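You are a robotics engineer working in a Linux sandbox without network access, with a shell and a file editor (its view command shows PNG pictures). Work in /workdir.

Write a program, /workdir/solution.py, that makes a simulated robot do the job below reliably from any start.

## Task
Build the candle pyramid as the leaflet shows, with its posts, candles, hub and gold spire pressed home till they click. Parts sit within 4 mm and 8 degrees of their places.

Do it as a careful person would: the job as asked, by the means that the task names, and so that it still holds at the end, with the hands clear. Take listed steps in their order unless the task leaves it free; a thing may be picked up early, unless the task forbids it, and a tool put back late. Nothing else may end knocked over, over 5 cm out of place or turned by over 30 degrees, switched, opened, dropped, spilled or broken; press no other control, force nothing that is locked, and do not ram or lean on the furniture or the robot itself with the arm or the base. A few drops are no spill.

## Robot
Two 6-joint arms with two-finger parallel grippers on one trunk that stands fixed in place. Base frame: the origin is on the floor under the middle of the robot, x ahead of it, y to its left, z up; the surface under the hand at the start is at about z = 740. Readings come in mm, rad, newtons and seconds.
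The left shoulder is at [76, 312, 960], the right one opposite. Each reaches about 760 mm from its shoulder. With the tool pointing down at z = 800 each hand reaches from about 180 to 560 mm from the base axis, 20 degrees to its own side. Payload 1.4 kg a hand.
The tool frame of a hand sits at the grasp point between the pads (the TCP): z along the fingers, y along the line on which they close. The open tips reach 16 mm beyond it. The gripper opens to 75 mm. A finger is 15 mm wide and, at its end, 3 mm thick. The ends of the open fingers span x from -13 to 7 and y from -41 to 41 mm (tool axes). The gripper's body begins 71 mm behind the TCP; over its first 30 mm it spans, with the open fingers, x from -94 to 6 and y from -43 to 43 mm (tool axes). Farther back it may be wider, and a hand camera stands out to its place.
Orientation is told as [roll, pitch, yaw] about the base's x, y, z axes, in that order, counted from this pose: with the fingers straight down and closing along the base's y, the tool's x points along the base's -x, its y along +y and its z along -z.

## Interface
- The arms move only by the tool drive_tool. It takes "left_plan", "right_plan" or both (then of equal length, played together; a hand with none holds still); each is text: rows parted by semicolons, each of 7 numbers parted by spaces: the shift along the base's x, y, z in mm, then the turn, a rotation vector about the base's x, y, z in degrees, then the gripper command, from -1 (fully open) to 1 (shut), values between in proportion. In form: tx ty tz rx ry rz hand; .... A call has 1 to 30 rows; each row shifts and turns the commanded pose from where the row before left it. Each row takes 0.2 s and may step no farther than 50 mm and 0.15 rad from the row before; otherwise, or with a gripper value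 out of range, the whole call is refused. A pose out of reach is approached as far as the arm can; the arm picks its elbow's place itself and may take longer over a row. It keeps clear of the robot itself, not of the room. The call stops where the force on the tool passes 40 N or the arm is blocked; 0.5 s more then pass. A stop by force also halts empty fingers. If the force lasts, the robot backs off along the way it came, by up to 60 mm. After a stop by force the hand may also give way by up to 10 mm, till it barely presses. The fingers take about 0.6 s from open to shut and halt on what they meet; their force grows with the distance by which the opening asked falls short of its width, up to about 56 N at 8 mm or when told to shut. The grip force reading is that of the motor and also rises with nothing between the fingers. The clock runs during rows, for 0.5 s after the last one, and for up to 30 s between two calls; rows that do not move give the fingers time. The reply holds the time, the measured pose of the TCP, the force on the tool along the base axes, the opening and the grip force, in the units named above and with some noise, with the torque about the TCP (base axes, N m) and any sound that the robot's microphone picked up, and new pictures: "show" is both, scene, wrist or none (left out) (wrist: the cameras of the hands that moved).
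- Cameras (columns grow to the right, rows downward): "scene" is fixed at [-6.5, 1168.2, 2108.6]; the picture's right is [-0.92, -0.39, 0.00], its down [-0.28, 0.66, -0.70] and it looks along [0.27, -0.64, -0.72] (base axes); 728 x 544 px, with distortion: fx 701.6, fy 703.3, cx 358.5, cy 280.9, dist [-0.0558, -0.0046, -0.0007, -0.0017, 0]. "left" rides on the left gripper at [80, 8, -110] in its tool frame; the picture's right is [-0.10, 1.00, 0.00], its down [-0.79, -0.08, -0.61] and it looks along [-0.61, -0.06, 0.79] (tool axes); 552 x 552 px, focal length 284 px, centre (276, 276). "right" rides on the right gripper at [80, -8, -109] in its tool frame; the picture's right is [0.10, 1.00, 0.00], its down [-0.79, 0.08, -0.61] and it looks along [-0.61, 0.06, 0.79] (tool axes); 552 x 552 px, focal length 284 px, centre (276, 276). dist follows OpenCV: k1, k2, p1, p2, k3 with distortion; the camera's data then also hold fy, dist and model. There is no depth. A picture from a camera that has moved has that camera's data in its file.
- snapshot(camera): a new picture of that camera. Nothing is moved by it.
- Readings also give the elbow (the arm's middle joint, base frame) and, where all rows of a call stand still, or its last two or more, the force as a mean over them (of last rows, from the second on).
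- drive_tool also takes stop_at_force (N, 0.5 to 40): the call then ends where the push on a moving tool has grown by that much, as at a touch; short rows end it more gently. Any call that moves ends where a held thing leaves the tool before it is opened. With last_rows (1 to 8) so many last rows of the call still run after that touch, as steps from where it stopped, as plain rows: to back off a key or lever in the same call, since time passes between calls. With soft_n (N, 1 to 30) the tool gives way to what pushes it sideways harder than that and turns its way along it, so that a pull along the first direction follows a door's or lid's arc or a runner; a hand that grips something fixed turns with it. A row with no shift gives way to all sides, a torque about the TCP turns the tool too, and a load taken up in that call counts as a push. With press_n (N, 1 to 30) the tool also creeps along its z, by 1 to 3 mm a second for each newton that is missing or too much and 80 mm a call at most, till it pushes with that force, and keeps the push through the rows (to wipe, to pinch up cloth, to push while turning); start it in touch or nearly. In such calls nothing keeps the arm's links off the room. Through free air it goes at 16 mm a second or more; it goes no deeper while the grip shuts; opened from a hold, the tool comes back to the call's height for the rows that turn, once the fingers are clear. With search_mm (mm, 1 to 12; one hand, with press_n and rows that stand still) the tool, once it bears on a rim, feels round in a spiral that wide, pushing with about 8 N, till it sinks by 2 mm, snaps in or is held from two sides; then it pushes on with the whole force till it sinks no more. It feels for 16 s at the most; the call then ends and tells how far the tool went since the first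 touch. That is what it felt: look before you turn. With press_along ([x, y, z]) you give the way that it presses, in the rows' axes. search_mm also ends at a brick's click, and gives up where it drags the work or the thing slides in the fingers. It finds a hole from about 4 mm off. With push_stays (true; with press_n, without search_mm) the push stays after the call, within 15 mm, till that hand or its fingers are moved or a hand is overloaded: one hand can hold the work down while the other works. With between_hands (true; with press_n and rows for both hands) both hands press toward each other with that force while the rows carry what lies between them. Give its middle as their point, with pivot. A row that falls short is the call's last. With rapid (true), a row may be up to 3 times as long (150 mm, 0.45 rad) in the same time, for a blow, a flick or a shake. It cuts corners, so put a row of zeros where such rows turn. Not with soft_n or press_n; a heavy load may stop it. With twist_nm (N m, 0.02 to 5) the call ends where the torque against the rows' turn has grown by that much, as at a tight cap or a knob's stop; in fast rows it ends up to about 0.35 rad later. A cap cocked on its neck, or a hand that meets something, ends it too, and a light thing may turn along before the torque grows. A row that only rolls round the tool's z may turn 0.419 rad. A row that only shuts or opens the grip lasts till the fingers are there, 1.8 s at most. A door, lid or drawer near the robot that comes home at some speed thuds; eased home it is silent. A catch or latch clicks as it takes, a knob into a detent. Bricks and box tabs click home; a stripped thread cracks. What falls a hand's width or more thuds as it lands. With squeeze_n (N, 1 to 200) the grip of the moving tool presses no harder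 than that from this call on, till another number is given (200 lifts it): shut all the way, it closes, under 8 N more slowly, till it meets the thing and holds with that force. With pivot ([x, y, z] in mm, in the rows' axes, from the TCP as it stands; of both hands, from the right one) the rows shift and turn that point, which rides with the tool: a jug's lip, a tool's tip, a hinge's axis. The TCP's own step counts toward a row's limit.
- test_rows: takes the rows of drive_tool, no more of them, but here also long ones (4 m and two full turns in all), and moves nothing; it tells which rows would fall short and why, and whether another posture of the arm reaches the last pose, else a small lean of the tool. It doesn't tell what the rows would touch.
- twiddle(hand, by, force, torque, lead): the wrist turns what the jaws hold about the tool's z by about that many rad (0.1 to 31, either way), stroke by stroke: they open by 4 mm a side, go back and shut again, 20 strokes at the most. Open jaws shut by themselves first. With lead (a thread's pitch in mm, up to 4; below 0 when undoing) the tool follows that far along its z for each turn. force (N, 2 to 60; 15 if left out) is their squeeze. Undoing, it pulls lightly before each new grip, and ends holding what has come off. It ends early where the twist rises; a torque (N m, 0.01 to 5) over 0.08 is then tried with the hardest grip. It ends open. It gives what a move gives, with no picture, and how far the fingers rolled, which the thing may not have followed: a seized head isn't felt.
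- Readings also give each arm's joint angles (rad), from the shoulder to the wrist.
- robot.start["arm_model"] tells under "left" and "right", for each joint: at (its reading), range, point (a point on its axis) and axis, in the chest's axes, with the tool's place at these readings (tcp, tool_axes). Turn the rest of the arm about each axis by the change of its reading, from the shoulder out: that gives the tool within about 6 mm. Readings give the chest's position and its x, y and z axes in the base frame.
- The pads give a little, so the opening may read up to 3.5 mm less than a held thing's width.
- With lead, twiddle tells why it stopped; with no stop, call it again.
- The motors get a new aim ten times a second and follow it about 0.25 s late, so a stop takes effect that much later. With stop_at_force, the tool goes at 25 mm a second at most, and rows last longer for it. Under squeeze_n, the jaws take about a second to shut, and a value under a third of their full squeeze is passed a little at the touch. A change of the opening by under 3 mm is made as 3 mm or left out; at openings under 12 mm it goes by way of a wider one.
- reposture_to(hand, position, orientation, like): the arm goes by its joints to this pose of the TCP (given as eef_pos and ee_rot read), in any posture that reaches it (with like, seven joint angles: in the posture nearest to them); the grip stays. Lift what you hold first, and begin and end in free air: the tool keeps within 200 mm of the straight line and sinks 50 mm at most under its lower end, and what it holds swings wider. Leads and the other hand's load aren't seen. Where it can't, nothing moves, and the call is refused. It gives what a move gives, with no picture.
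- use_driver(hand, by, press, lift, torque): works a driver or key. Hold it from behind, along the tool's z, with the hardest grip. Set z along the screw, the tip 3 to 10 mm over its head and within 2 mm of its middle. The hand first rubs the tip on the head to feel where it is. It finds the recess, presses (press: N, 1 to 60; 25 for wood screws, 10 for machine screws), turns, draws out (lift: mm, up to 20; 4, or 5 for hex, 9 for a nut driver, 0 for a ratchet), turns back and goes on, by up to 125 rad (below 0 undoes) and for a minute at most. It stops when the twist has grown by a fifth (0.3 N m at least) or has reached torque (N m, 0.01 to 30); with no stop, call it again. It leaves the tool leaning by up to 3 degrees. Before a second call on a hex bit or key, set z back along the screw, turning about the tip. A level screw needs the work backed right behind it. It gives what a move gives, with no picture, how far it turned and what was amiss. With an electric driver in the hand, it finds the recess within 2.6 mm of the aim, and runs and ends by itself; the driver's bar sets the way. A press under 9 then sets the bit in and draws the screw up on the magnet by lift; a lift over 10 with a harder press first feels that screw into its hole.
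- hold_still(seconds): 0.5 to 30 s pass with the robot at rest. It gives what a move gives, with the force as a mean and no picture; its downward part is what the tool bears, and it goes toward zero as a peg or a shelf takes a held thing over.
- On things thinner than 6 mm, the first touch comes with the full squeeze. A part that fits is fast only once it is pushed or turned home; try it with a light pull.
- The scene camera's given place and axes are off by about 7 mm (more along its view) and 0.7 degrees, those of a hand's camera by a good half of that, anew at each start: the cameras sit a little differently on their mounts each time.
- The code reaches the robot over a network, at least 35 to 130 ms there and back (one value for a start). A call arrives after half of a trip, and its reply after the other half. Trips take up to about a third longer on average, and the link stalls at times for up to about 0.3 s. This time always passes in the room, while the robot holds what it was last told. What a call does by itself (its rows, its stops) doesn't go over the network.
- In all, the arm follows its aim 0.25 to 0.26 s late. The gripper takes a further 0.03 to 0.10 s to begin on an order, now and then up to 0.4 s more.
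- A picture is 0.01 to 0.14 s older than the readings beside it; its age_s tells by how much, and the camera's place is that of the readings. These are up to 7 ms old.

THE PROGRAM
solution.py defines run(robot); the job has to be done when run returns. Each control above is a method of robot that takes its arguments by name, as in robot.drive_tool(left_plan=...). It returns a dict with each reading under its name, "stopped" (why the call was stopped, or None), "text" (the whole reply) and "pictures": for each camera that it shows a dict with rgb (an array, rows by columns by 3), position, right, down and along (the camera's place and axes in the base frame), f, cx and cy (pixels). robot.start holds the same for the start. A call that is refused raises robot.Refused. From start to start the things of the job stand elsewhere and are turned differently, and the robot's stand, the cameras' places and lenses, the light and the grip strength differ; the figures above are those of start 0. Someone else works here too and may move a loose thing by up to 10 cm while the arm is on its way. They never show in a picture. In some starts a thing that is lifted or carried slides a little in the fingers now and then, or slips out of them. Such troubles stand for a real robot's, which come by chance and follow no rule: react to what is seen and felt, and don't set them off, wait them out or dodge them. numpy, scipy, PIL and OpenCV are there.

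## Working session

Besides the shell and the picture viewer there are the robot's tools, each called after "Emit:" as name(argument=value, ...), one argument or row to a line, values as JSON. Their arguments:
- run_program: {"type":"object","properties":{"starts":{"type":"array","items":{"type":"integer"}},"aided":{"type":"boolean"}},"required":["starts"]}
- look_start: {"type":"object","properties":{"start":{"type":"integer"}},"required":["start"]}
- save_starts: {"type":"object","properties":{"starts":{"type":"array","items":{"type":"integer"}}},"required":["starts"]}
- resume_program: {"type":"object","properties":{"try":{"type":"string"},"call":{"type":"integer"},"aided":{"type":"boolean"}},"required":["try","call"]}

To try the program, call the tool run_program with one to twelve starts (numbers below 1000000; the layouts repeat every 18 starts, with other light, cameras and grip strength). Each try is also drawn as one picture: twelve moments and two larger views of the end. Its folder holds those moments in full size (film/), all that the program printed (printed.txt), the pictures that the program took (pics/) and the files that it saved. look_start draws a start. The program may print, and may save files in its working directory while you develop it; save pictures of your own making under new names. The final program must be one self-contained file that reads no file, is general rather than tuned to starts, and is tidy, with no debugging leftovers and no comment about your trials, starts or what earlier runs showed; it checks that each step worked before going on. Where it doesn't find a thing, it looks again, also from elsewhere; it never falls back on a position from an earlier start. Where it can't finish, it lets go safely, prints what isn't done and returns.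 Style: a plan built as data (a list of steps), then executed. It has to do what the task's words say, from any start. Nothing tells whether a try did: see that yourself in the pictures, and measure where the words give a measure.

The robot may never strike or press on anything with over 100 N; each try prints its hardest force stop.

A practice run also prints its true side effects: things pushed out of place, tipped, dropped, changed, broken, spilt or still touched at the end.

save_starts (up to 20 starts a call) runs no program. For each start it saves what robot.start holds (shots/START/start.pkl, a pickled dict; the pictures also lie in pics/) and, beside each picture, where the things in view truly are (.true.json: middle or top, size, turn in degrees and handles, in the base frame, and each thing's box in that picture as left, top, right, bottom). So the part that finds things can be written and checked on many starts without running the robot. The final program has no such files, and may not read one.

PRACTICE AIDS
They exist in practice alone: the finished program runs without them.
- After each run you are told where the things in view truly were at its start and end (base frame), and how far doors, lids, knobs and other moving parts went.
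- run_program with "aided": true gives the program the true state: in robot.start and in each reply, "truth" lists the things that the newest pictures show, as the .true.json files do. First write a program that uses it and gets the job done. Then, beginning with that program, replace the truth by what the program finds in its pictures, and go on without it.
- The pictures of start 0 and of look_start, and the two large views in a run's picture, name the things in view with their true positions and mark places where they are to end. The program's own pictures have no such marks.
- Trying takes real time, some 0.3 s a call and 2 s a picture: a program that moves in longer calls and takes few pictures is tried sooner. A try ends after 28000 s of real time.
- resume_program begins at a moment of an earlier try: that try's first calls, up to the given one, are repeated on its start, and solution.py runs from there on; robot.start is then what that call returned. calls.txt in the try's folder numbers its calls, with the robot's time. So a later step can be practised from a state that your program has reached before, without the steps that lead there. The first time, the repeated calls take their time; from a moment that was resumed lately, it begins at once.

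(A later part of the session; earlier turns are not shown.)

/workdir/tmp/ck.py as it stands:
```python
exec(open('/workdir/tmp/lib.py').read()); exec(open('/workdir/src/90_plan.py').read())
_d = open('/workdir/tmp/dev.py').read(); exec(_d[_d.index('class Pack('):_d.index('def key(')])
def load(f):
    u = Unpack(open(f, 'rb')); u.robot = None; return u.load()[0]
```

```bash
cd /workdir && cat src/80_build.py src/90_plan.py src/95_run.py tmp/dev.py
```

```text
# ---------------------------------------------------------------- building

PICK_MARGIN, PLACE_MARGIN = 7.0, 3.0        # of each open finger from the part
AWKWARD = 9.0                               # the cost of a move from which on another way is sought

# Views of the table: the point looked at, the distance, the elevation and the turn from the arm's own direction.
SURVEY = [((470, -330), 400, 50, 0), ((500, -120), 430, 44, -12), ((460, -30), 370, 58, 14),
          ((470, 330), 400, 50, 0), ((350, 210), 330, 66, 8), ((500, 120), 430, 44, 12), ((460, 30), 370, 58, -14)]
SEARCH = [((x, side * y), 340, elevation, side * aside) for elevation, aside in ((62, 15), (50, -22))
          for x in (350, 470, 590) for y in (60, 240, 430) for side in (1, -1)]


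def viewpoint(arm, target, distance, elevation, side=0.0):
    """The tool pose from which the camera sees a point, well below the fingertips."""
    out = np.subtract(target[:2], arm.foot)
    azimuth = np.arctan2(out[1], out[0]) + side * DEG
    eye = target - distance * turn(UP * azimuth) @ turn((0, elevation * DEG, 0))[:, 0]
    return tool_at(eye, (elevation - 72) * DEG, azimuth) @ pose(-arm.camera.local[:3, 3])


def cheapest(plans):
    return min(plans, key=lambda plan: plan[0])


class Builder:
    def __init__(self, robot):
        self.world = World(robot.start)
        self.sight, self.moves = Sight(robot, self.world), Moves(robot, self.world)
        self.arms = list(self.world.arms.values())
        self.base, self.rotor = self.world.all(BASE)[0], self.world.all(TURNTABLE)[0]
        self.active = None

    # ------------------------------------------------------------ finding

    def home(self, arm):
        return tool_at((285, np.sign(arm.foot[1]) * 330, 1000), -15 * DEG)

    def use(self, arm):
        """Parks the other arm, if that one worked last."""
        if self.active not in (None, arm):
            self.moves.travel(self.active, self.home(self.active))
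        self.active = arm

    def missing(self):
        return [body for body in self.world.kit if body.parent is None and not body.found]

    def look_over(self, target, distance, elevation, side):
        """Looks at a point of the table with the nearer hand, and seeks there what is missing."""
        arm = self.world.arms[HANDS[target[1] < 0]]
        self.use(arm)
        self.moves.travel(arm, viewpoint(arm, np.r_[target, TABLE], distance, elevation, side))
        view = self.sight.look(arm)
        if [body for body in self.missing() if self.sight.locate(view, body)]:
            self.sight.refine(view)

    def survey(self, step):
        """Learns how the cameras sit, and looks over the table with both hands."""
        if self.active is None:
            for arm in self.arms:
                self.sight.calibrate(arm)
                self.moves.glide(arm, [arm.angles_for(self.home(arm))])
        for view in SURVEY:
            self.look_over(*view)
        self.search((400, 0))

    def search(self, around):
        """Looks for what is missing from more and more places."""
        for view in sorted(SEARCH, key=lambda view: np.linalg.norm(np.subtract(view[0], around)) - 6 * view[2]):
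            if not self.missing():
                return
            with suppress(Trouble):
                self.look_over(*view)
        if self.missing():
            raise Trouble(f"the {self.missing()[0].kind.name} is not to be seen")

    # ------------------------------------------------------------ choosing

    def obstacles(self, part):
        return Obstacles(placed(body for body in self.world.parts if body is not part))

    def carry_plan(self, part, start, goal):
        """The cheapest (cost, arm, grip) that takes a part from one pose to another."""
        obstacles, kind, plans = self.obstacles(part), part.kind, []
        for arm in self.arms:
            pick, place = Access(arm, kind, start, obstacles, PICK_MARGIN - 2), Access(arm, kind, goal, obstacles, PLACE_MARGIN)
            cost, grip = best_grip(pick, place, kind.period)
            plans.append((cost, arm, grip))
        return cheapest(plans)

    def place_plan(self, arm, goal):
        """The cost of holding the part, as it lies in the fingers, at the goal, and its best turn there."""
        part, kind = arm.load, arm.load.kind
        spins = np.arange(0, 2 * np.pi - 0.01, kind.period or 5 * DEG)
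        choices = np.array([[at(0, 0, 0, spin) @ inverse(part.local) for spin in spins]]), np.zeros(1)
        cost, grip = Access(arm, kind, goal, self.obstacles(part), PLACE_MARGIN, choices).best()
        return cost, grip @ part.local

    def step_plan(self, parts, host, seat):
        """The cheapest (cost, arm, grip, part) that fills a seat."""
        return cheapest((*self.carry_plan(part, part.pose(), host.pose() @ seat), part) for part in parts)

    def best_rotor_turn(self, parts, host, seat):
        """The turn of the rotor after which a seat on it is easiest to fill: in line with the arm and the axis."""
        local, best = self.rotor.local, (np.inf, 0.0)
        turns = sorted(np.arange(-180, 180, 15) * DEG, key=abs)
        for angle in turns:
            effort = (angle != 0) * 0.5 + abs(angle) / 3
            if effort + 0.3 > best[0]:
                break
            self.rotor.local = at(0, 0, 0, angle) @ local
            cost, arm, _, _ = self.step_plan(parts, host, seat)
            axis = self.rotor.pose()[:2, 3]
            in_line = unit(axis - arm.foot) @ unit((host.pose() @ seat)[:2, 3] - axis)
            best = min(best, (cost + effort + 2 * (1 - in_line ** 2), angle))
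        self.rotor.local = local
        return best[1]

    def stops(self, part):
        """Poses on free spots of the table in which the part can be left for a moment."""
        obstacles = self.obstacles(part)
        reach = np.linalg.norm(part.kind.solid.skin[:, :2], axis=1).max()
        spots = [(x, y, TABLE) for x in range(280, 600, 30) for y in range(-270, 300, 30)]
        room = [obstacles.tree.query(np.add(spot, UP * 10))[0] - reach for spot in spots]
        costs = [np.hypot(x - 330, y / 2) / 100 + lack(free, 70, 20) for (x, y, _), free in zip(spots, room)]
        return [at(*spots[index], heading(part.pose())) for index in np.argsort(costs)[:30:3] if room[index] > 25]

    # ------------------------------------------------------------ handling

    def shake(self, host):
        """After a touch, the base may have slid a little and the rotor may have turned."""
        self.world.loosen(self.base, spread(0.4, 0, 0, 0.25))
        if self.rotor in host.chain():
            self.world.loosen(self.rotor, spread(0.15, 0.25, 0, 3))
            self.sight.spun = self.rotor

    def take(self, arm, part, grip):
        """Closes the fingers on a part."""
        moves, sight, kind = self.moves, self.sight, part.kind
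        self.use(arm)
        arm.opening = min(kind.width + 2 * PICK_MARGIN, OPENING)
        planned = part.pose() @ grip
        moves.travel(arm, shifted(planned, UP * hover_height(kind, part.pose(), planned)))
        sight.look(arm, part)
        if np.linalg.norm(gap_between(planned, part.pose() @ grip) * (1, 1, 1, 60, 60, 60)) > 16:
            raise Trouble(f"the {kind.name} has been moved")
        moves.line(arm, shifted(part.pose() @ grip, UP * 40), shifted(part.pose() @ grip, UP * 14))
        sight.look(arm, part)
        moves.line(arm, part.pose() @ grip)
        for _ in range(3):
            if np.linalg.norm(gap_between(part.pose() @ grip, arm.pose())[:3]) > 2:
                moves.swoop(arm, part.pose() @ grip, 10)
        moves.grip(arm, 0.0)
        if not kind.width - 6 < arm.gap < kind.width + 4:
            raise Trouble(f"the fingers missed the {kind.name}", part)

    def pick(self, arm, part, grip):
        self.take(arm, part, grip)
        self.world.hand_over(part, arm, np.array([0.4, 1.0, 0.4, 0.015, 0.015, 0.015]))
        arm.load, part.seat = part, None
        self.moves.rise(arm, part.kind.rims[0] + 22)
        self.look_at_load(arm)

    def look_at_load(self, arm, *needed):
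        if arm.gap < arm.load.kind.width - 6:
            raise Trouble(f"the {arm.load.kind.name} has slipped out")
        self.world.loosen(arm.load, spread(0.15, 0.4))
        self.sight.look(arm, arm.load, *needed)

    def release(self, arm, part):
        """Opens the fingers a little and draws the hand up, clear of the part."""
        self.moves.grip(arm, arm.gap + 2 * PLACE_MARGIN + 1.5)
        self.moves.rise(arm, hover_height(part.kind, part.pose(), arm.pose()))

    def let_go(self, arm, parent):
        """The held part stays where it is, on this parent."""
        part = arm.load
        self.moves.relax(arm)
        self.world.hand_over(part, parent, spread(0.8, 1.0))
        arm.load = None
        self.release(arm, part)
        self.sight.look(arm, part)

    def set_down(self, arm, T):
        """Sets the held part on the table."""
        part = arm.load
        T = T @ self.place_plan(arm, T)[1]
        self.moves.travel(arm, shifted(T, UP * 24) @ inverse(part.local))
        self.look_at_load(arm)
        self.moves.swoop(arm, shifted(T, UP * 2) @ inverse(part.local), 10)
        self.moves.line(arm, shifted(arm.pose(), UP * (T[2, 3] - part.pose()[2, 3] - 2)), stride=2, free=False)
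        self.let_go(arm, None)

    def relay(self, parts, goal):
        """Takes one of the parts to a place on the table from which a hand can bring it to the goal."""
        plans = [(np.inf,)]
        for part in parts:
            for stop in self.stops(part):
                onward = self.carry_plan(part, stop, goal)[0]
                if onward < cheapest(plans)[0]:
                    cost, arm, grip = self.carry_plan(part, part.pose(), stop)
                    plans.append((cost + onward, arm, grip, part, stop))
        if cheapest(plans)[0] < np.inf:
            _, arm, grip, part, stop = cheapest(plans)
            self.pick(arm, part, grip)
            self.set_down(arm, stop)

    def misfit(self, part, host, seat):
        """Distance and angle between a part and its seat."""
        gap = gap_between(alike(part.kind, host.pose() @ seat, part.pose()), part.pose())
        return np.linalg.norm(gap[:3]), np.linalg.norm(gap[3:])

    def turn_rotor(self, yaw):
        """Turns the turntable, with all that it carries, to this angle on the base."""
        world, moves, rotor = self.world, self.moves, self.rotor
        for _ in range(8):
            wanted = wrap(yaw - heading(rotor.local))
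            if abs(wanted) < 3.5 * DEG:
                return
            handles = next(filter(None, ([body for kind in kinds for body in world.all(kind) if body.seat]
                                         for kinds in ((VANE, SPIRE), (HUB,), (TURNTABLE,)))))
            strokes = int(abs(wanted) / (95 * DEG)) + 1
            plans = (self.stroke_plan(handles, wanted / count) for count in (strokes, strokes + 1, 2 * strokes + 2))
            cost, arm, grip, handle, angle = next((plan for plan in plans if plan[0] < AWKWARD), (np.inf,) * 5)
            if cost == np.inf:
                raise Trouble("no hand can turn the turntable")
            self.take(arm, handle, grip)
            axis, tool = pose(rotor.pose()[:3, 3]), arm.pose()
            steps = np.linspace(0, angle, int(abs(angle) / (6 * DEG)) + 2)[1:]
            moves.line(arm, *(axis @ at(0, 0, 0, a) @ inverse(axis) @ tool for a in steps), free=False)
            rotor.local = rotor.local @ at(0, 0, 0, gap_between(tool, arm.pose())[5])
            self.shake(rotor)
            moves.relax(arm)
            self.release(arm, handle)
            self.sight.look(arm, handle)
        raise Trouble("the turntable does not turn as it should")

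    def stroke_plan(self, handles, angle):
        """The cheapest (cost, arm, grip, handle, angle) that turns the rotor by this angle."""
        local, plans = self.rotor.local, []
        for arm in self.arms:
            for handle in handles:
                ends = []
                for self.rotor.local in (local @ at(0, 0, 0, angle), local):
                    ends.append(Access(arm, handle.kind, handle.pose(), self.obstacles(handle), PLACE_MARGIN + 1))
                cost, grip = best_grip(ends[1], ends[0], 2 * np.pi)
                plans.append((cost + 1.5 * (arm is not self.active), arm, grip, handle, angle))
        return cheapest(plans)

    # ------------------------------------------------------------ the steps

    def fit(self, step):
        """Fetches a part and sets it in its seat."""
        world = self.world
        host, parts = world.all(step.host)[0], [body for body in world.all(step.kind) if not body.seat]
        if not any(arm.load for arm in self.arms):
            if self.rotor in host.chain() and step.seat[:2, 3].any():
                self.turn_rotor(heading(self.rotor.local) + self.best_rotor_turn(parts, host, step.seat))
            if self.step_plan(parts, host, step.seat)[0] > AWKWARD:
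                self.relay(parts, host.pose() @ step.seat)
            cost, arm, grip, part = self.step_plan(parts, host, step.seat)
            if cost == np.inf:
                raise Trouble(f"no hand can bring the {step.kind.name} to its seat")
            self.pick(arm, part, grip)
        arm, part = next((arm, arm.load) for arm in self.arms if arm.load)
        self.use(arm)
        cost, spin = self.place_plan(arm, host.pose() @ step.seat)
        if cost == np.inf:
            raise Trouble(f"the {step.kind.name} lies badly in the fingers")
        Seating(self, arm, host, step.seat @ spin).run()
        self.let_go(arm, host)
        distance, angle = self.misfit(part, host, step.seat)
        if not step.kind.click and (distance > 3 or angle > 7 * DEG):
            raise Trouble(f"the {step.kind.name} does not sit", part)
        part.seat = step
        world.put(part, host, alike(step.kind, host.pose() @ step.seat, part.pose()), spread(0.4, 0.7, 0.4, 3))

    def align(self, step):
        self.turn_rotor(heading(step.seat))

    def finish(self, step):
        self.moves.travel(self.active, self.home(self.active))

    def recover(self, suspect):
        """Gets the hand clear, and finds what has been lost."""
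        arm = self.active
        self.moves.relax(arm)
        if arm.load and (arm.gap < arm.load.kind.width - 6 or suspect is arm.load):
            suspect, arm.load = arm.load, None
            self.world.lose(suspect)
        if not arm.load and arm.opening == 0:
            self.moves.grip(arm, max(arm.gap + 8, 30))
        self.moves.retreat(arm, 50)
        if suspect:
            place = suspect.pose()[:2, 3].clip((300, -480), (620, 420))
            self.look_over(tuple(place.tolist()), 340, 55, 0)
            for body in suspect.chain()[::-1]:
                if merit(self.sight.quality, [body])[0] < SURE:
                    self.world.lose(body)
                    break
            self.search(place)


# ---------------------------------------------------------------- the plan

class Step:
    """An action of the builder. To fit is to set a part of some kind in a seat on its host."""

    def __init__(self, action, kind=None, host=None, place=(0, 0), height=0.0, yaw=0.0):
        self.action, self.kind, self.host, self.seat = action, kind, host, at(*place, height, yaw * DEG)

    def __str__(self):
        return f"{self.action} the {self.kind.name}" if self.kind else self.action


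AXIS = (0, 0)
PLAN = [
    Step("survey"),
    Step("fit", TURNTABLE, BASE, AXIS, WASHER_TOP, -40),
    Step("fit", TOADSTOOL, TURNTABLE, PEGS[1], DISC_TOP),
    *(Step("fit", FIR, TURNTABLE, PEGS[k], DISC_TOP) for k in (0, 2)),
    *(Step("fit", POST, BASE, HOLES[k], BASE_TOP) for k in (2, 0, 1)),
    *(Step("fit", CANDLE, BASE, CUPS[k], 21.6) for k in (2, 0, 1)),
    Step("fit", CROWN, BASE, AXIS, BASE_TOP + POST_TOP),
    Step("fit", HUB, TURNTABLE, AXIS, SHAFT_TOP, 30),
    *(Step("fit", VANE, HUB, ring(SLOT, 1, k * 60 * DEG)[0], HUB_TOP, k * 60) for k in range(6)),
    Step("fit", SPIRE, HUB, AXIS, HUB_TOP),
    Step("align", TURNTABLE, yaw=0),
    Step("finish"),
]


TRIES = 4


def carry_out(builder, step):
    """Does one step; after a trouble it recovers and tries again. Returns the trouble that it gave up on."""
    trouble = None
    for _ in range(TRIES):
        try:
            if trouble:
                builder.recover(getattr(trouble, 'suspect', None))
            getattr(builder, step.action)(step)
            return None
        except (Trouble, builder.moves.robot.Refused) as error:
            trouble = error
            print(f"{step}: {error}")
    return trouble


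def run(robot):
    builder = Builder(robot)
    for index, step in enumerate(PLAN):
        if carry_out(builder, step):
            print("Not done: " + ", ".join(map(str, PLAN[index:])))
            return
    print("The pyramid is built.")


# ======== development harness
import pickle, time, os, glob, functools, traceback, sys
np.set_printoptions(linewidth=220, suppress=True, precision=2)
LOG = open('out.txt', 'w'); T0 = time.time(); ST = {'calls': 0, 'time': 0, 'depth': 0, 'pic': 0, 'truth': []}
def note(*a): print('%3d %4d %4d' % (ST['calls'], ST['time'], time.time() - T0), ' ' * ST['depth'], *a, file=LOG, flush=True)
def brief(x):
    if isinstance(x, Arm): return x.name
    if isinstance(x, Body): return x.kind.name if x.kind else '?'
    if isinstance(x, Kind): return x.name
    if isinstance(x, Step): return str(x)
    if isinstance(x, np.ndarray) and x.shape == (4, 4):
        z = x[:3, 2]; return '<%.1f %.1f %.1f p%d h%d>' % (*x[:3, 3], np.degrees(np.arccos(min(1, abs(z[2])))), np.degrees(np.arctan2(x[0, 1] * -1, x[1, 1])))
    if isinstance(x, (float, np.floating)): return '%.2f' % x
    if isinstance(x, (int, str, bool, np.bool_)) or x is None: return str(x)
    if isinstance(x, tuple) and len(x) < 7: return '(' + ' '.join(map(brief, x)) + ')'
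    return ''
def trace(cls, name, after=None):
    f = getattr(cls, name)
    @functools.wraps(f)
    def g(self, *a, **k):
        if after is None: note(name, *map(brief, a))
        ST['depth'] += 1
        try: r = f(self, *a, **k)
        finally: ST['depth'] -= 1
        if after: note(name, *after(self, r, *a, **k))
        return r
    setattr(cls, name, g)
class Spy:
    def __init__(s, robot): s.robot, s.start, s.Refused = robot, robot.start, robot.Refused
    def __getattr__(s, n):
        def call(**k):
            r = getattr(s.robot, n)(**k); ST['calls'] += 1; ST['time'] = r.get('time', ST['time'])
            if 'left_eef_pos' in r: ST['last'] = (r['time'], r['left_eef_pos'], r['right_eef_pos'])
            extra = [l for l in r['text'].split('\n') if l and not l.startswith(('time', 'left_', 'right_', 'chest', 'picture')) and 'joints allow' not in l]
            if extra and n != 'snapshot': note('!!', ' / '.join(extra)[:400])
            if 'truth' in r and r.get('pictures'): ST['truth'] = r['truth']
            return r
        return call
def tip(arm):
    b = arm.load
    return carry(b.pose(), (0, 0, b.solid.skin[:, 2].min())) if b else arm.pose()[:3, 3]
def off(self, arm):
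    if not arm.load or 'seat' not in ST: return ''
    return 'OFF %s tilt %.1f' % (ST['seat'].offset(), np.degrees(np.arccos(min(1, arm.load.pose()[2, 2]))))
TRUE = {'pyramid base': (BASE, 32), 'turntable': (TURNTABLE, 81), 'little fir': (FIR, 27), 'little toadstool': (TOADSTOOL, 20.5), 'turned post': (POST, 63.5), 'red candle': (CANDLE, 35), 'fan hub': (HUB, 16)}
_look = Sight.look
def look(self, arm, *needed):
    pic = self.picture; keep = []
    self.picture = lambda a: keep.append(pic(a)) or keep[-1]
    try: return _look(self, arm, *needed)
    finally:
        del self.picture
        v = keep[0]; self.world.arrange(v); im = cv2.resize(v.rgb.astype('u1')[:, :, ::-1], None, fx=2, fy=2, interpolation=cv2.INTER_CUBIC)
        for b in self.world.parts + arm.fingers:
            for p in v.outline(b.solid, b.pose())[1]: cv2.circle(im, tuple(int(x) for x in ((p + .5) * 2 - .5) * 16), 12, (255, 0, 255), -1, cv2.LINE_AA, 4)
        cv2.imwrite('v%04d.jpg' % ST['calls'], im[::-1, ::-1][330:])
        pickle.dump((v.rgb.astype('u1'), arm.name, v.pose, arm.pose(), arm.gap, [(b.kind.name, b.pose(), self.quality.get(b), b is arm.load) for b in self.world.parts], ST['truth']), open('p%04d.pkl' % ST['calls'], 'wb'))
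        q = self.quality; show = list(needed) + [b for b in q if b not in needed and b.kind and (b.kind is BASE or q[b][0] < SURE and q[b][1] > 30)]
        note('look', arm.name, ' '.join('%s %.2f/%d' % (b.kind.name[:6], *q.get(b, (0, 0))) for b in show), off(self, arm), 'hand %s' % arm.load.local[:3, 3] if arm.load else '')
Sight.look = look
for n in ('take', 'pick', 'let_go', 'turn_rotor', 'fit', 'align', 'search', 'relay', 'set_down', 'recover', 'survey', 'inspect'):
    if hasattr(Builder, n): trace(Builder, n)
for n in ('enter', 'bottom_out'): trace(Seating, n)
_run = Seating.run
def srun(self):
    ST['seat'] = self; note('seating')
    try: return _run(self)
    finally: ST.pop('seat')
Seating.run = srun
_tinit = Trouble.__init__
def tinit(self, *a): note('TROUBLE', a[0]); _tinit(self, *a)
Trouble.__init__ = tinit
trace(Builder, 'misfit', lambda s, r, *a: ('%.2f mm %.1f deg' % (r[0], r[1] / DEG),))
trace(Builder, 'step_plan', lambda s, r, *a: (brief(r),)) if 0 else 0
trace(Builder, 'stroke_plan', lambda s, r, *a: (brief(r),))
trace(Sight, 'best_spin', lambda s, r, *a: ('%.0f' % (r / DEG),))
trace(Moves, 'coax', lambda s, r, arm, *a: ('F', arm.force, off(s, arm)))
trace(Sight, 'locate', lambda s, r, v, b, **k: (b.kind.name, r, brief(b.pose()) if r else ''))
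trace(Sight, 'mend', lambda s, r, v, b: (b.kind.name, s.quality.get(b), brief(b.pose())))
trace(Moves, 'travel', lambda s, r, arm, T: (arm.name, brief(T), gap_between(T, arm.pose())[:3], 'q3 %.2f' % arm.angles[2]))
trace(Moves, 'line', lambda s, r, arm, *T, **k: (brief(T[-1]), 'err', gap_between(T[-1], arm.pose())[:3], 'F', arm.force, off(s, arm)))
trace(Moves, 'push', lambda s, r, arm, f, *a: (f, 'F', arm.force, 'gap', arm.gap, off(s, arm)))
trace(Moves, 'grip', lambda s, r, arm, o: (brief(o), 'gap', arm.gap, 'F', arm.force))
class Pack(pickle.Pickler):
    def persistent_id(s, o):
        if isinstance(o, (Kind, Solid, Step)): return next(i for i, x in enumerate(shared()) if x is o)
        if isinstance(o, Spy): return 'robot'
        if isinstance(o, type) and o.__name__ in CLASSES: return o.__name__
class Unpack(pickle.Unpickler):
    def persistent_load(s, i): return s.robot if i == 'robot' else globals()[i] if isinstance(i, str) else shared()[i]
CLASSES = 'Builder World Arm Body Sight Moves'.split()
def shared():
    kinds = [BASE, POST_RACK, VANE_RACK, TURNTABLE, FIR, TOADSTOOL, POST, CANDLE, CROWN, HUB, VANE, SPIRE]
    return kinds + [k.solid for k in kinds] + FINGERS + [PALM] + PLAN
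def key(last): return '%.1f_%s' % (last[0], '_'.join('%.0f' % x for x in (*last[1], *last[2])))
def checkpoint(b, index):
    a = b.active; b.moves.send(a, [a.command])
    with open('ck_%s.pkl' % key(ST['last']), 'wb') as f: Pack(f).dump((b, index, ST['calls']))
    note('CHECKPOINT before step', index, 'call', ST['calls'], 'real %d s' % (time.time() - T0))
def begin(robot):
    robot = Spy(robot); st = robot.start
    if st.get('time', 0) > 1:
        now = np.r_[st['time'], st['left_eef_pos'], st['right_eef_pos']]
        far = lambda f: np.abs(np.float64(os.path.basename(f)[3:-4].split('_')) - now).max()
        f = min(sorted(glob.glob('/workdir/runs/*/ck_*.pkl'), reverse=True), key=far); note('resume', f, now); assert far(f) < 4, now
        u = Unpack(open(f, 'rb')); u.robot = robot; b, index, ST['calls'] = u.load(); return b, index
    return Builder(robot), -1
def run(robot):
    b, first = begin(robot); first = max(first, 0)
    try:
        for i in range(first, min(len(PLAN), first + STEPS)):
            note('=== STEP', i, PLAN[i])
            if carry_out(b, PLAN[i]): note('GAVE UP'); print('GAVE UP at', i); break
            checkpoint(b, i + 1)
    except Exception:
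        note(traceback.format_exc()); print(traceback.format_exc()[-300:])
```

```bash
cd /workdir && ls runs | tail -30 && cat tmp/x4.py && cat tmp/sm.py tmp/lg.sh tmp/mock.py tmp/tr.py | head -150
```

```text
005_start2
005_start6
005_start8
006_start6
006_start8
007_start15
008_start3
009_start3
009_start6
010_start3
011_start3
011_start6
012_start3
013_start3
014_start3
015_start3
016_start0
016_start12
016_start3
016_start5
016_start7
016_start9
017_start0
017_start12
017_start3
017_start5
017_start9
018_start3
019_start3
020_start3
def run(robot):
    b, first = begin(robot); w = b.world; step = PLAN[13]; L, R = b.arms
    try:
        host, parts = w.all(HUB)[0], w.all(VANE)
        b.turn_rotor(heading(b.rotor.local) + b.best_rotor_turn(parts, host, step.seat)); cost, arm, grip, part = b.step_plan(parts, host, step.seat)
        b.pick(arm, part, grip)
        s = Seating(b, arm, host, step.seat); ST['seat'] = s
        b.moves.travel(arm, s.goal(30)); s.look()
        target = part.pose()[:3, 3]
        for dist, elev, side in ((260, 22, 0), (200, 20, -12), (160, 10, -12), (160, 35, 10)):
            try:
                b.moves.travel(L, viewpoint(L, target, dist, elev, side)); b.sight.look(L, part)
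            except Trouble: pass
    except Exception:
        note(traceback.format_exc()); print(traceback.format_exc()[-300:])
# per step: calls / touches / troubles
import sys, re
for d in sys.argv[1:]:
    out = []; cur = None
    for l in open(d + '/out.txt'):
        m = re.match(r'\s*(\d+)\s+(\d+)\s+(\d+) (.*)', l)
        if not m: continue
        c, t = int(m[1]), m[4].strip()
        if t.startswith('=== STEP'):
            w = t.split(); cur = dict(n=w[2] + (w[5] if len(w) > 5 else w[3])[:3], c0=c, c=c, touch=0, tr=0, seat=False, last=''); out.append(cur)
        if cur is None: continue
        cur['c'] = c
        if t.startswith('enter'): cur['seat'] = True
        if t.startswith(('bottom_out', 'recover')): cur['seat'] = False
        if cur['seat'] and t.startswith('line') and cur['last'].startswith('look'): cur['touch'] += 1
        if t.startswith('TROUBLE'): cur['tr'] += 1
        if not t.startswith('!!'): cur['last'] = t
    print(d[5:], ' '.join('%s@%d:%d%s' % (s['n'], s['c0'], s['touch'], '!' * s['tr']) for s in out), 'real', m[3] if m else '')
#!/bin/bash
# lg.sh run from to : the log between two call numbers
awk -v a=$2 -v b=$3 '$1+0>=a && $1+0<=b {$2="";$3=""; print}' /workdir/runs/$1/out.txt | sed -e 's/  */ /g' -e 's/\[ /[/g' -e 's/np.float64//' | cut -c1-${4:-150}
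# smoke test of the whole plan with perfect sight and no contact: mock.py start
import sys, json, pickle, os
os.makedirs('/tmp/mock', exist_ok=True); os.chdir('/tmp/mock')
exec(compile(open('/workdir/solution.py').read(), 'solution.py', 'exec'))
from scipy.spatial.transform import Rotation as Rot
k = int(sys.argv[1]); st = pickle.load(open(f'/workdir/shots/{k}/start.pkl', 'rb'))
things = [t for t in json.load(open(f'/workdir/shots/{k}/pics/000_scene.true.json'))['things']]
tr = lambda n: [t for t in things if t['name'] == n]
class Fake:
    Refused = type('Refused', (Exception,), {})
    def __init__(s):
        s.start = st; s.t = 0; s.arms = {n: Arm(n, st) for n in HANDS}; s.cmd = {n: a.forward(a.command)[0] for n, a in s.arms.items()}; s.r = dict(st)
    def drive_tool(s, **kw):
        n = 'left' if 'left_plan' in kw else 'right'; rows = np.array([[float(x) for x in r.split()] for r in kw[n + '_plan'].split(';')]); assert len(rows) <= 30
        for r in rows:
            assert np.linalg.norm(r[:3]) <= 50 and np.linalg.norm(r[3:6]) * DEG <= .15 and abs(r[6]) <= 1, r
            s.cmd[n] = moved(s.cmd[n], np.r_[r[:3], r[3:6] * DEG])
        T = s.cmd[n]; s.t += .2 * len(rows) + .5; gap = (1 - r[6]) / 2 * 75
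        if gap < 1: gap = min(B.world.kit, key=lambda b: np.linalg.norm(carry(b.pose(), b.solid.skin) - T[:3, 3], axis=1).min() + 99 * (not b.kind.width)).kind.width if not B.world.arms[n].load else B.world.arms[n].load.kind.width
        s.r.update({'time': s.t, n + '_eef_pos': T[:3, 3], n + '_ee_rot': Rot.from_matrix(T[:3, :3] @ np.diag([-1., 1, -1])).as_euler('xyz'), n + '_finger_gap': gap, 'text': '', 'stopped': None})
        return dict(s.r)
def place(w):
    def put(kind, x, y, yaw=0, i=0): w.put(w.all(kind)[i], None, at(x, y, TABLE, yaw * DEG), np.zeros(6))
    t = tr('pyramid base')[0]; put(BASE, *t['centre'][:2], t['yaw'] + 90)
    t = tr('turntable')[0]; put(TURNTABLE, *t['centre'][:2], t['yaw'] + 90)
    for i, c in enumerate(([t['centre'] for t in tr('little fir')] + [(330, 300), (300, 230)])[:2]): put(FIR, *c[:2], 0, i)
    put(TOADSTOOL, *([t['centre'] for t in tr('little toadstool')] + [(400, 150)])[0][:2])
    t = tr('crown plate')[0]; put(CROWN, *t['centre'][:2], t['yaw'] + 90)
    c = np.mean([t['centre'] for t in tr('turned post') + tr('red candle')], 0); put(POST_RACK, *c[:2], tr('turned post')[0]['yaw'] + 90)
    c = np.mean([t['centre'] for t in tr('fan vane')], 0); y = tr('fan vane')[0]['yaw']; put(VANE_RACK, *(c[:2] - 36 * np.array([np.cos(y * DEG), np.sin(y * DEG)])), y)
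    put(HUB, 540, -450); put(SPIRE, 620, -420)
def fake_look(self, arm, *needed): note('look', arm.name); self.spun = None; self.quality = {b: (.8, 100) for b in self.world.parts}
Sight.look = fake_look; Sight.calibrate = lambda s, a: None
def fake_push(self, arm, force, point): self.clicked |= force > 10
Moves.push = fake_push; Moves.coax = lambda s, arm, p, d: s.line(arm, shifted(arm.pose(), -UP * min(d, 1.5)), free=False)
_init = Builder.__init__
def init(self, robot):
    global B; _init(self, robot); B = self; place(self.world)
Builder.__init__ = init; checkpoint = lambda b, i: None
run(Fake()); print(k, 'calls', ST['calls'], 'time', ST['time'], 'real', time.time() - T0)
# tr.py run name [from to]: changes in the true place of things
import sys, glob, pickle
last = None
for f in sorted(glob.glob(f'/workdir/runs/{sys.argv[1]}/p0*.pkl')):
    c = int(f[-8:-4])
    if len(sys.argv) > 3 and not int(sys.argv[3]) <= c <= int(sys.argv[4]): continue
    t = [(*(round(x) for x in t['centre']), t.get('yaw'), t.get('tilt')) for t in pickle.load(open(f, 'rb'))[6] if sys.argv[2] in t['name']]
    if t and t != last: print(c, *t, end=' | '); last = t
print()
```

```bash
cd /workdir && cut -c1-200 runs/020_start3/out.txt | head -80; ls runs/020_start3 | head -20; ls tmp | head -150 | tr '\n' ' '
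```

```text
  0    0    1  resume /workdir/runs/017_start3/ck_664.1_283_328_998_456_-20_983.pkl [664.1 283.4 328.6 998.1 456.1 -19.5 983.1]
376    0    3  turn_rotor -3.06
376    0    3   stroke_plan (0.84 right <-4.8 5.7 21.0 p44 h-50> hub -1.57)
376    0    3   take right hub <-4.8 5.7 21.0 p44 h-50>
377  667    8    travel right <454.2 -27.3 979.4 p44 h75> [ 0.78 -0.34  1.  ] q3 1.42
378  667   10    look right hub 0.80/158 base 0.84/40  
379  669   12    line <454.3 -27.1 947.7 p43 h75> err [0.12 1.27 1.07] F [-0.3 -0.1 -0.1] 
380  669   14    look right hub 0.70/129 base 0.80/49  
381  670   16    line <454.1 -27.1 933.9 p43 h75> err [0.16 0.33 1.67] F [ 0.3 -0.6  0.5] 
382  672   20    grip 0.00 gap 56.2 F [ 0.09 -0.08  1.99]
384  680   59   line <450.3 -17.9 934.9 p44 h-14> err [-1.03 -0.34 -0.27] F [-1.  -2.2 -0.4] 
385  681   64   push 0.0 F [-0.8 -1.1 -2.7] gap 56.2 
386  682   67   grip 63.70 gap 64.2 F [-0.72 -1.5  -0.85]
387  683   70   line <449.4 -18.5 980.1 p44 h-13> err [-1.03 -1.88 -0.48] F [ 0.8  0.5 -1.1] 
388  683   72   best_spin 0
388  683   72   look right hub 0.68/162 base 0.82/25  
388  683   72  pick right vane <-4.4 0.0 19.5 p44 h0>
388  683   72   take right vane <-4.4 0.0 19.5 p44 h0>
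389  688   79    travel right <338.6 -406.9 828.9 p42 h0> [ 2.5  -1.4   3.11] q3 2.66
390  688   81    look right vane 0.53/59 base 0.76/27  
391  691   83    line <338.7 -406.9 797.9 p42 h0> err [-1.83  0.73 -3.4 ] F [-0.3  0.5  0.9] 
392  691   85    mend vane (np.float64(0.4352407297321341), 46) <342.4 -407.2 764.3 p2 h0>
392  691   85    look right vane 0.44/46 base 0.76/25  
393  692   87    line <338.6 -406.8 784.0 p42 h0> err [-0.37  0.87 -1.8 ] F [ 0.4 -0.3  1.4] 
395  697   92    grip 0.00 gap 9.1 F [-0.31 -0.24  0.63]
396  699   97   line <338.4 -406.0 822.7 p42 h0> err [0.45 0.33 0.58] F [-0.4  0.  -1.4] 
397  699   99   look right vane 0.61/31 base 0.77/32  hand [ 9.66  0.09 16.51]
398  703  108  travel right <467.4 -11.4 985.1 p44 h35> [-2.11  0.87  4.5 ] q3 1.51
399  703  110  look right vane 0.64/35 hub 0.83/167 OFF [-1.64  2.77 34.87] tilt 0.3 hand [ 9.82 -0.07 16.53]
400  706  116  travel left <381.2 46.8 1058.6 p50 h-36> [ 0.5   0.04 -0.45] q3 1.79
401  706  118  look left vane 0.67/63 base 0.83/37  
402  708  120   !! left hand out of reach, approached as far as the arm can: row 4 (row 4: the arm would meet the other arm; short by 16.0 mm and 0.052 rad)
402  708  120   TROUBLE the left arm stopped short
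403  710  125  travel left <448.6 1.4 1018.0 p62 h-48> [0.31 4.57 6.82] q3 1.86
404  710  126  look left vane 0.59/74  
405  711  129   !! left hand out of reach, approached as far as the arm can: row 2 (row 2: the arm would meet the other arm; short by 6.0 mm and 0.052 rad)
405  711  129   TROUBLE the left arm stopped short
calls.txt
film
film.png
out.txt
p0378.pkl
p0380.pkl
p0388.pkl
p0390.pkl
p0392.pkl
p0397.pkl
p0399.pkl
p0401.pkl
p0404.pkl
pics
printed.txt
solution.py
v0378.jpg
v0380.jpg
v0388.jpg
v0390.jpg
005_start1 005_start11 005_start15 005_start2 005_start6 005_start8 006_start6 006_start8 P.json a.png a0.png a6.png an1.py b.png base.py bund.py bundle.pkl c.png cams.pkl ck.py coldata.pkl d1.txt d2.txt dev.py dry.py dump.py e1.py e2.py geom.py kin.py lg.sh lib.py loc.py m.jpg m0.png m1.png m1.py m2.png m2.py mg.py mock.py mont.py o1 off.py old_gather.py rep.py side.py sm.py solid.py t1.py t2.py t3.py t4.py t5.py t6.py t7.py t8.py t9.py tr.py u1.py u2.py u3.py u4.py u5.py u6.py u7.py u8.py u9.py v1.py vfit.py vis.py vrack.py x1.py x2.py x3.py x4.py y1.py zoom.py 
```

View /workdir/runs/020_start3/film.png

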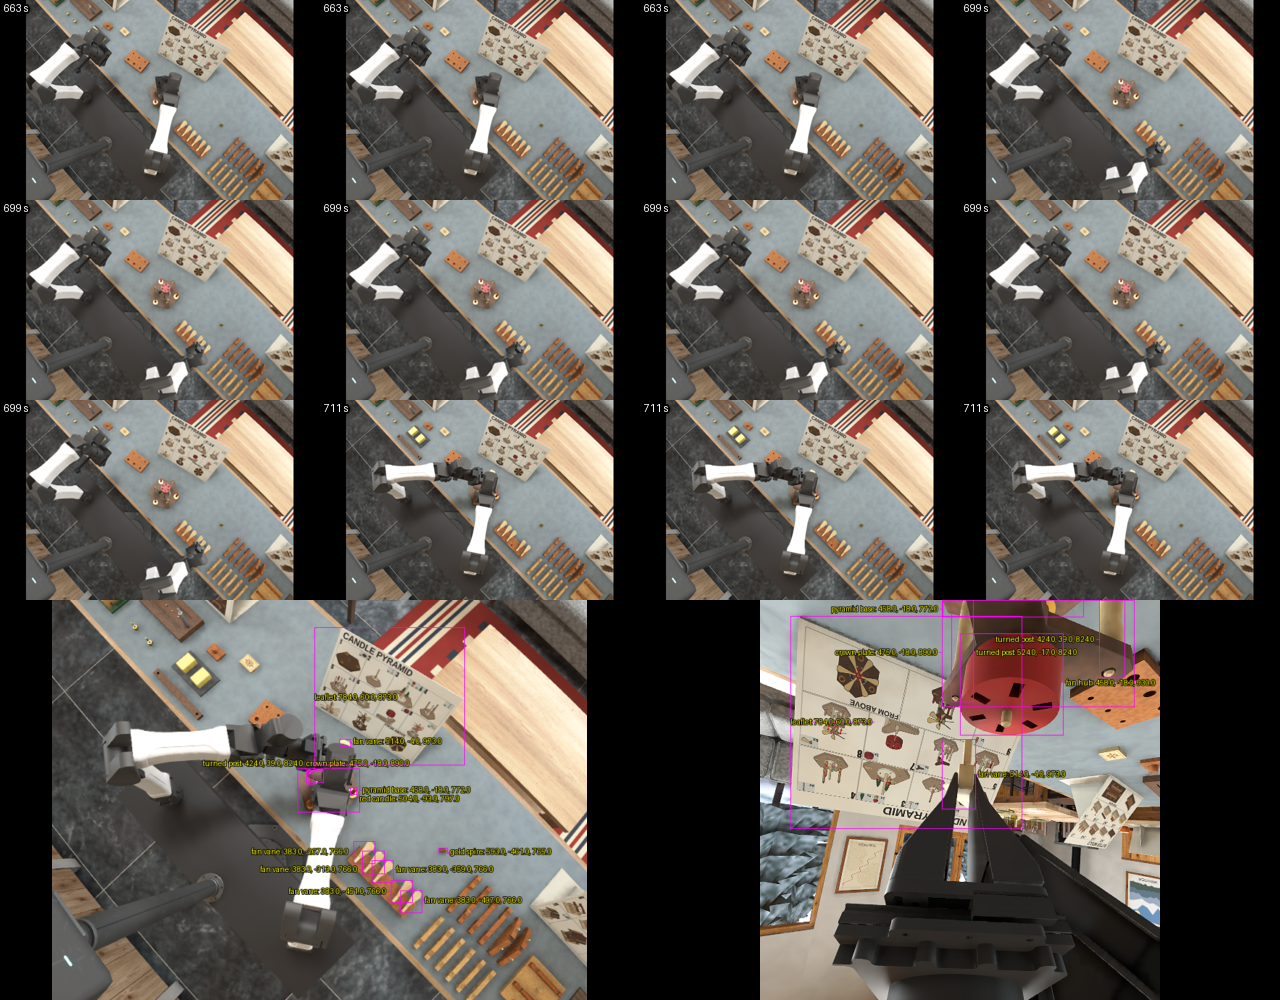

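```bash
cd /workdir && cut -c1-170 runs/019_start3/out.txt | sed -e 's/  */ /g' | head -90
```

```text
 0 0 1 resume /workdir/runs/017_start3/ck_664.1_283_328_998_456_-20_983.pkl [664.1 283.4 328.6 998.1 456.1 -19.5 983.1]
376 0 1 pick left vane <4.1 0.0 20.6 p14 h0>
376 0 1 take left vane <4.1 0.0 20.6 p14 h0>
377 666 5 travel right <285.0 -330.0 1000.0 p14 h0> [0.58 0.28 2.62] q3 1.95
377 666 5 TROUBLE the left arm finds no clear way
377 666 5 Traceback (most recent call last):
 File "solution.py", line 1833, in run
 b.pick(arm, part, grip)
 ~~~~~~^^^^^^^^^^^^^^^^^
 File "solution.py", line 1733, in g
 try: r = f(self, *a, **k)
 ~^^^^^^^^^^^^^^^
 File "solution.py", line 1509, in pick
 self.take(arm, part, grip)
 ~~~~~~~~~^^^^^^^^^^^^^^^^^
 File "solution.py", line 1733, in g
 try: r = f(self, *a, **k)
 ~^^^^^^^^^^^^^^^
 File "solution.py", line 1494, in take
 moves.travel(arm, shifted(planned, UP * hover_height(kind, part.pose(), planned)))
 ~~~~~~~~~~~~^^^^^^^^^^^^^^^^^^^^^^^^^^^^^^^^^^^^^^^^^^^^^^^^^^^^^^^^^^^^^^^^^^^^^^
 File "solution.py", line 1733, in g
 try: r = f(self, *a, **k)
 ~^^^^^^^^^^^^^^^
 File "solution.py", line 1171, in travel
 raise Trouble(f"the {arm.name} arm finds no clear way")
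<run_path>.Trouble: the left arm finds no clear way
```

```bash
cd /workdir && cut -c1-170 runs/018_start3/out.txt | sed -e 's/  */ /g' | head -90; cat tmp/x3.py | head -40
```

```text
exec(open('/workdir/tmp/ck.py').read())
b = load(glob.glob('/workdir/runs/011_start3/ck_129*')[0]); w = b.world
import cProfile, pstats
def go():
    for s in PLAN[2:10]:
        for p in w.all(s.kind)[:2]:
            t0 = time.time(); r = b.carry_plan(p, w.all(s.host)[0].pose() @ s.seat, w.arms.values()); print(s.kind.name, '%.2f' % r[0], r[1].name, '%.2fs' % (time.time() - t0))
cProfile.run('go()', '/tmp/prof'); pstats.Stats('/tmp/prof').sort_stats('tottime').print_stats(8)
```

```bash
cd /workdir && tmp/lg.sh 017_start0 396 450 170
```

```text
396 CHECKPOINT before step 13 call 396 real 1606 s
396 === STEP 13 fit the vane
396 fit fit the vane
396 turn_rotor -3.10
396 pick right vane <-2.4 0.0 20.2 p37 h0>
396 take right vane <-2.4 0.0 20.2 p37 h0>
397 travel right <346.4 -241.6 829.7 p34 h-11> [1.24 -0.92 -0.34] q3 2.56
398 look right vane 0.68/61 base 0.77/79
399 line <346.0 -241.9 798.7 p34 h-11> err [0.77 -0.53 -0.57] F [0.9 -0.6 1.1]
400 look right vane 0.57/42 base 0.72/81
401 line <345.9 -241.8 784.7 p34 h-11> err [-0.11 0.52 -1.02] F [1.3 -0.6 0.4]
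402 grip 0.00 gap 9.2 F [0.14 -0.08 0.44]
403 line <345.1 -241.4 823.2 p34 h-11> err [1.77 1.04 0.26] F [1.2 0.1 -1.2]
404 look right vane 0.63/37 base 0.76/76 hand [9.03 0.02 16.8 ]
404 seating
405 travel right <466.7 -35.3 996.7 p37 h40> [-1.95 -0.55 -1.38] q3 1.40
406 look right vane 0.66/38 hub 0.84/162 base 0.90/10 OFF [-2.47 0.31 40.58] tilt 0.2 hand [9.21 0.01 16.51]
406 enter 18 11
408 look right vane 0.67/34 hub 0.83/155 base 0.89/14 OFF [0.09 0.4 25.05] tilt 0.2 hand [9.28 -0. 16.34]
409 line <466.7 -34.5 967.0 p37 h41> err [2.25 1.74 5.73] F [0.1 0.9 2.9] OFF [3.44 0.64 18.27] tilt 1.0
410 coax F [-0.8 -0.6 3.3] OFF [4.3 -0.47 18.28] tilt 1.2
412 best_spin 0
412 look right vane 0.67/37 hub 0.83/149 base 0.90/15 OFF [-1.88 -0.05 22.27] tilt 0.6 hand [9.42 -0.01 16.14]
413 line <465.5 -36.1 967.0 p36 h41> err [3.87 2.45 6.01] F [1.2 0.5 3.2] OFF [3.43 -0.15 18.56] tilt 0.6
414 coax F [0.2 -0.4 3.2] OFF [3.94 -0.26 18.74] tilt 0.8
416 best_spin 0
416 look right vane 0.63/35 hub 0.83/146 base 0.90/15 OFF [-0.81 -0.22 21.01] tilt 0.2 hand [9.48 0.01 15.97]
417 line <466.4 -36.0 967.0 p36 h41> err [3.48 2.45 5.77] F [0.3 -0.6 1.9] OFF [4.16 -0.05 18.32] tilt 0.9
418 coax F [-1.6 -0.5 2.8] OFF [4.95 -0.64 18.31] tilt 1.0
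420 best_spin 0
420 look right vane 0.63/38 hub 0.82/145 base 0.90/19 OFF [-2.03 0.09 19.9 ] tilt 0.7 hand [9.53 0.04 15.83]
421 line <465.4 -36.3 967.1 p36 h40> err [3.15 1.86 5.98] F [0.6 0.1 2.2] OFF [2.21 -0.12 18.5 ] tilt 0.3
422 coax F [-0.2 -1.1 2.6] OFF [3.72 -0.03 18.4 ] tilt 0.6
424 best_spin 0
424 look right vane 0.62/34 hub 0.82/144 base 0.90/20 OFF [-1.37 -0.74 19.37] tilt 0.5 hand [9.57 0.06 15.63]
425 line <466.4 -36.6 967.0 p36 h39> err [3.57 2.17 5.55] F [-0.2 0. 2.5] OFF [3.45 -0.88 18.09] tilt 0.5
426 coax F [-0.7 0.1 1.7] OFF [3.67 -1.29 18.27] tilt 0.6
428 best_spin 0
428 look right vane 0.58/38 hub 0.82/152 base 0.90/16 OFF [-0.69 0.22 20.78] tilt 0.5 hand [9.66 0.06 15.44]
430 look right vane 0.57/39 hub 0.80/159 base 0.88/16 OFF [-0.32 0.88 20.09] tilt 0.4 hand [9.75 0.04 15.38]
431 line <466.4 -34.8 967.0 p36 h39> err [3.27 2.67 5.94] F [1.3 -0.9 4.4] OFF [4.56 1.32 18.47] tilt 0.7
432 coax F [-0.4 0.2 2.1] OFF [5.12 0.93 18.56] tilt 0.9
434 best_spin 0
434 look right vane 0.60/37 hub 0.82/143 base 0.90/22 OFF [-2.92 -1.56 19.44] tilt 0.8 hand [9.83 0.02 15.28]
435 line <465.7 -37.8 967.1 p36 h39> err [3.15 2.38 5.99] F [-0.4 -0.6 3.8] OFF [1.67 -1.29 18.51] tilt 0.2
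436 coax F [-0.9 -0.6 2.7] OFF [2.01 -1.79 18.5 ] tilt 0.3
438 best_spin 0
438 look right vane 0.61/37 hub 0.82/152 base 0.90/21 OFF [-1.08 1.1 18.48] tilt 0.3 hand [9.9 0.03 15.19]
439 line <465.9 -35.1 967.1 p36 h40> err [3.1 2.33 5.39] F [0.6 -1. 3.3] OFF [3.35 1.33 17.91] tilt 0.6
440 coax F [-0.5 -0.4 2.2] OFF [3.76 0.87 18.12] tilt 0.8
442 best_spin 0
442 look right vane 0.56/36 hub 0.81/147 base 0.88/25 OFF [-3.65 0.15 18.36] tilt 0.9 hand [9.96 0.03 15.06]
443 line <464.4 -37.1 967.0 p36 h39> err [3.34 2.26 5.8 ] F [0.6 -0.2 3.2] OFF [1.02 0.17 18.32] tilt 0.3
444 coax F [0.3 -0.9 2.2] OFF [1.44 -0.38 18.21] tilt 0.3
446 best_spin 0
446 look right vane 0.62/40 hub 0.82/153 base 0.88/16 OFF [0.65 0.71 20.86] tilt 0.8 hand [10.14 -0.02 14.83]
447 line <468.1 -34.3 967.0 p36 h39> err [0.47 0.55 2.97] F [-0.6 0.4 0.8] OFF [1.53 0.88 15.47] tilt 0.5
448 coax F [-0.1 0. -0.7] OFF [-0.6 0.31 8.18] tilt 1.5
449 line <467.5 -35.0 953.0 p35 h39> err [2.2 1.58 3.21] F [-0.5 -0.8 1.3] OFF [2.6 0.45 1.71] tilt 0.7
449 bottom_out
450 coax F [0. -0.6 0.3] OFF [3.76 0.2 1.69] tilt 0.4
```

```bash
cd /workdir && tmp/lg.sh 017_start0 450 470 170; ls runs/018_start3 | head; cat runs/018_start3/printed.txt | head -20;  tail -30 runs/018_start3/solution.py
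```

```text
450 coax F [0. -0.6 0.3] OFF [3.76 0.2 1.69] tilt 0.4
451 coax F [2.3 0.7 2.4] OFF [4.79 -0.73 2.18] tilt 0.2
452 coax F [1.2 0.4 2.4] OFF [5.6 -0.92 1.77] tilt 0.1
453 coax F [-0.4 -1. 2.6] OFF [6.22 0.66 1.66] tilt 0.2
454 coax F [0.3 -0.3 3.8] OFF [6.55 0.88 1.75] tilt 0.3
455 push 3 F [-0.4 -0.1 4.4] gap 9.0 OFF [5.62 0.35 0.84] tilt 0.2
455 let_go right hub
456 push 0.0 F [-1.2 -0.6 -1.3] gap 9.0
457 grip 16.50 gap 16.0 F [-1.43 -0.95 -0.52]
458 line <472.4 -31.6 1001.4 p37 h39> err [2.42 0.74 3.07] F [-0.3 0.2 -0.1]
459 best_spin 0
459 look right vane 0.77/61
459 misfit 4.47 mm 2.2 deg
459 TROUBLE the vane does not sit
459 recover vane
460 push 0.0 F [-1. -1.1 -0.7] gap 16.0
461 line <474.7 -30.4 1054.1 p37 h39> err [0.8 0.52 5.07] F [-2.1 -0.5 -0.7]
462 travel right <387.5 -77.6 942.3 p17 h33> [0.46 1.11 -3.29] q3 1.53
463 look right base 0.64/182
463 search
463 fit fit the vane
463 turn_rotor -3.14
463 pick right vane <-4.4 0.0 19.5 p44 h0>
463 take right vane <-4.4 0.0 19.5 p44 h0>
464 travel right <468.5 -34.4 1002.1 p41 h39> [-1.98 1.69 -5.44] q3 1.47
465 look right vane 0.70/60
466 line <468.5 -35.1 971.2 p41 h39> err [0.71 0.78 -1.88] F [0.3 0.6 0.5]
467 look right vane 0.74/40 base 0.86/28
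468 line <468.4 -35.1 957.1 p41 h39> err [-0.49 -0.31 0.56] F [1.1 -0.2 0.5]
469 grip 0.00 gap 8.8 F [0.08 0.65 0.89]
470 line <468.4 -35.4 997.9 p41 h39> err [1.78 1.45 -0.28] F [0.6 -0.3 -1.6]
calls.txt
film
film.png
out.txt
printed.txt
solution.py
Traceback (most recent call last):
  File "solution.py", line 1827, in run
    b, first = begin(robot); w = b.world; step = PLAN[13]; L, R = b.arms
               ~~~~~^^^^^^^
  File "solution.py", line 1813, in begin
    f = sorted(glob.glob('/workdir/runs/*/ck_%s.pkl' % key((st['time'], st['left_eef_pos'], st['right_eef_pos']))))[-1]
        ~~~~~~~~~~~~~~~~~~~~~~~~~~~~~~~~~~~~~~~~~~~~~~~~~~~~~~~~~~~~~~~~~~~~~~~~~~~~~~~~~~~~~~~~~~~~~~~~~~~~~~~~~~~^^^^
IndexError: list index out of range
    robot = Spy(robot); st = robot.start
    if st.get('time', 0) > 1:
        f = sorted(glob.glob('/workdir/runs/*/ck_%s.pkl' % key((st['time'], st['left_eef_pos'], st['right_eef_pos']))))[-1]
        u = Unpack(open(f, 'rb')); u.robot = robot; b, index, ST['calls'] = u.load(); return b, index
    return Builder(robot), -1
def run(robot):
    b, first = begin(robot); first = max(first, 0)
    try:
        for i in range(first, min(len(PLAN), first + STEPS)):
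            note('=== STEP', i, PLAN[i])
            if carry_out(b, PLAN[i]): note('GAVE UP'); print('GAVE UP at', i); break
            checkpoint(b, i + 1)
    except Exception:
        note(traceback.format_exc()); print(traceback.format_exc()[-300:])
STEPS = 1
def run(robot):
    b, first = begin(robot); w = b.world; step = PLAN[13]; L, R = b.arms
    try:
        host, parts = w.all(HUB)[0], w.all(VANE)
        cost, arm, grip, part = b.carry_plan(parts[2], parts[2].pose(), host.pose() @ PLAN[16].seat) + (parts[2],)
        b.pick(arm, part, grip)
        s = Seating(b, arm, host, PLAN[16].seat); ST['seat'] = s
        b.moves.travel(arm, s.goal(30)); s.look()
        target = part.pose()[:3, 3]
        for dist, elev, side in ((260, 22, 0), (200, 20, -12), (160, 10, -12), (160, 35, 10)):
            try:
                b.moves.travel(L, viewpoint(L, target, dist, elev, side)); b.sight.look(L, part)
            except Trouble: pass
    except Exception:
        note(traceback.format_exc()); print(traceback.format_exc()[-300:])
```

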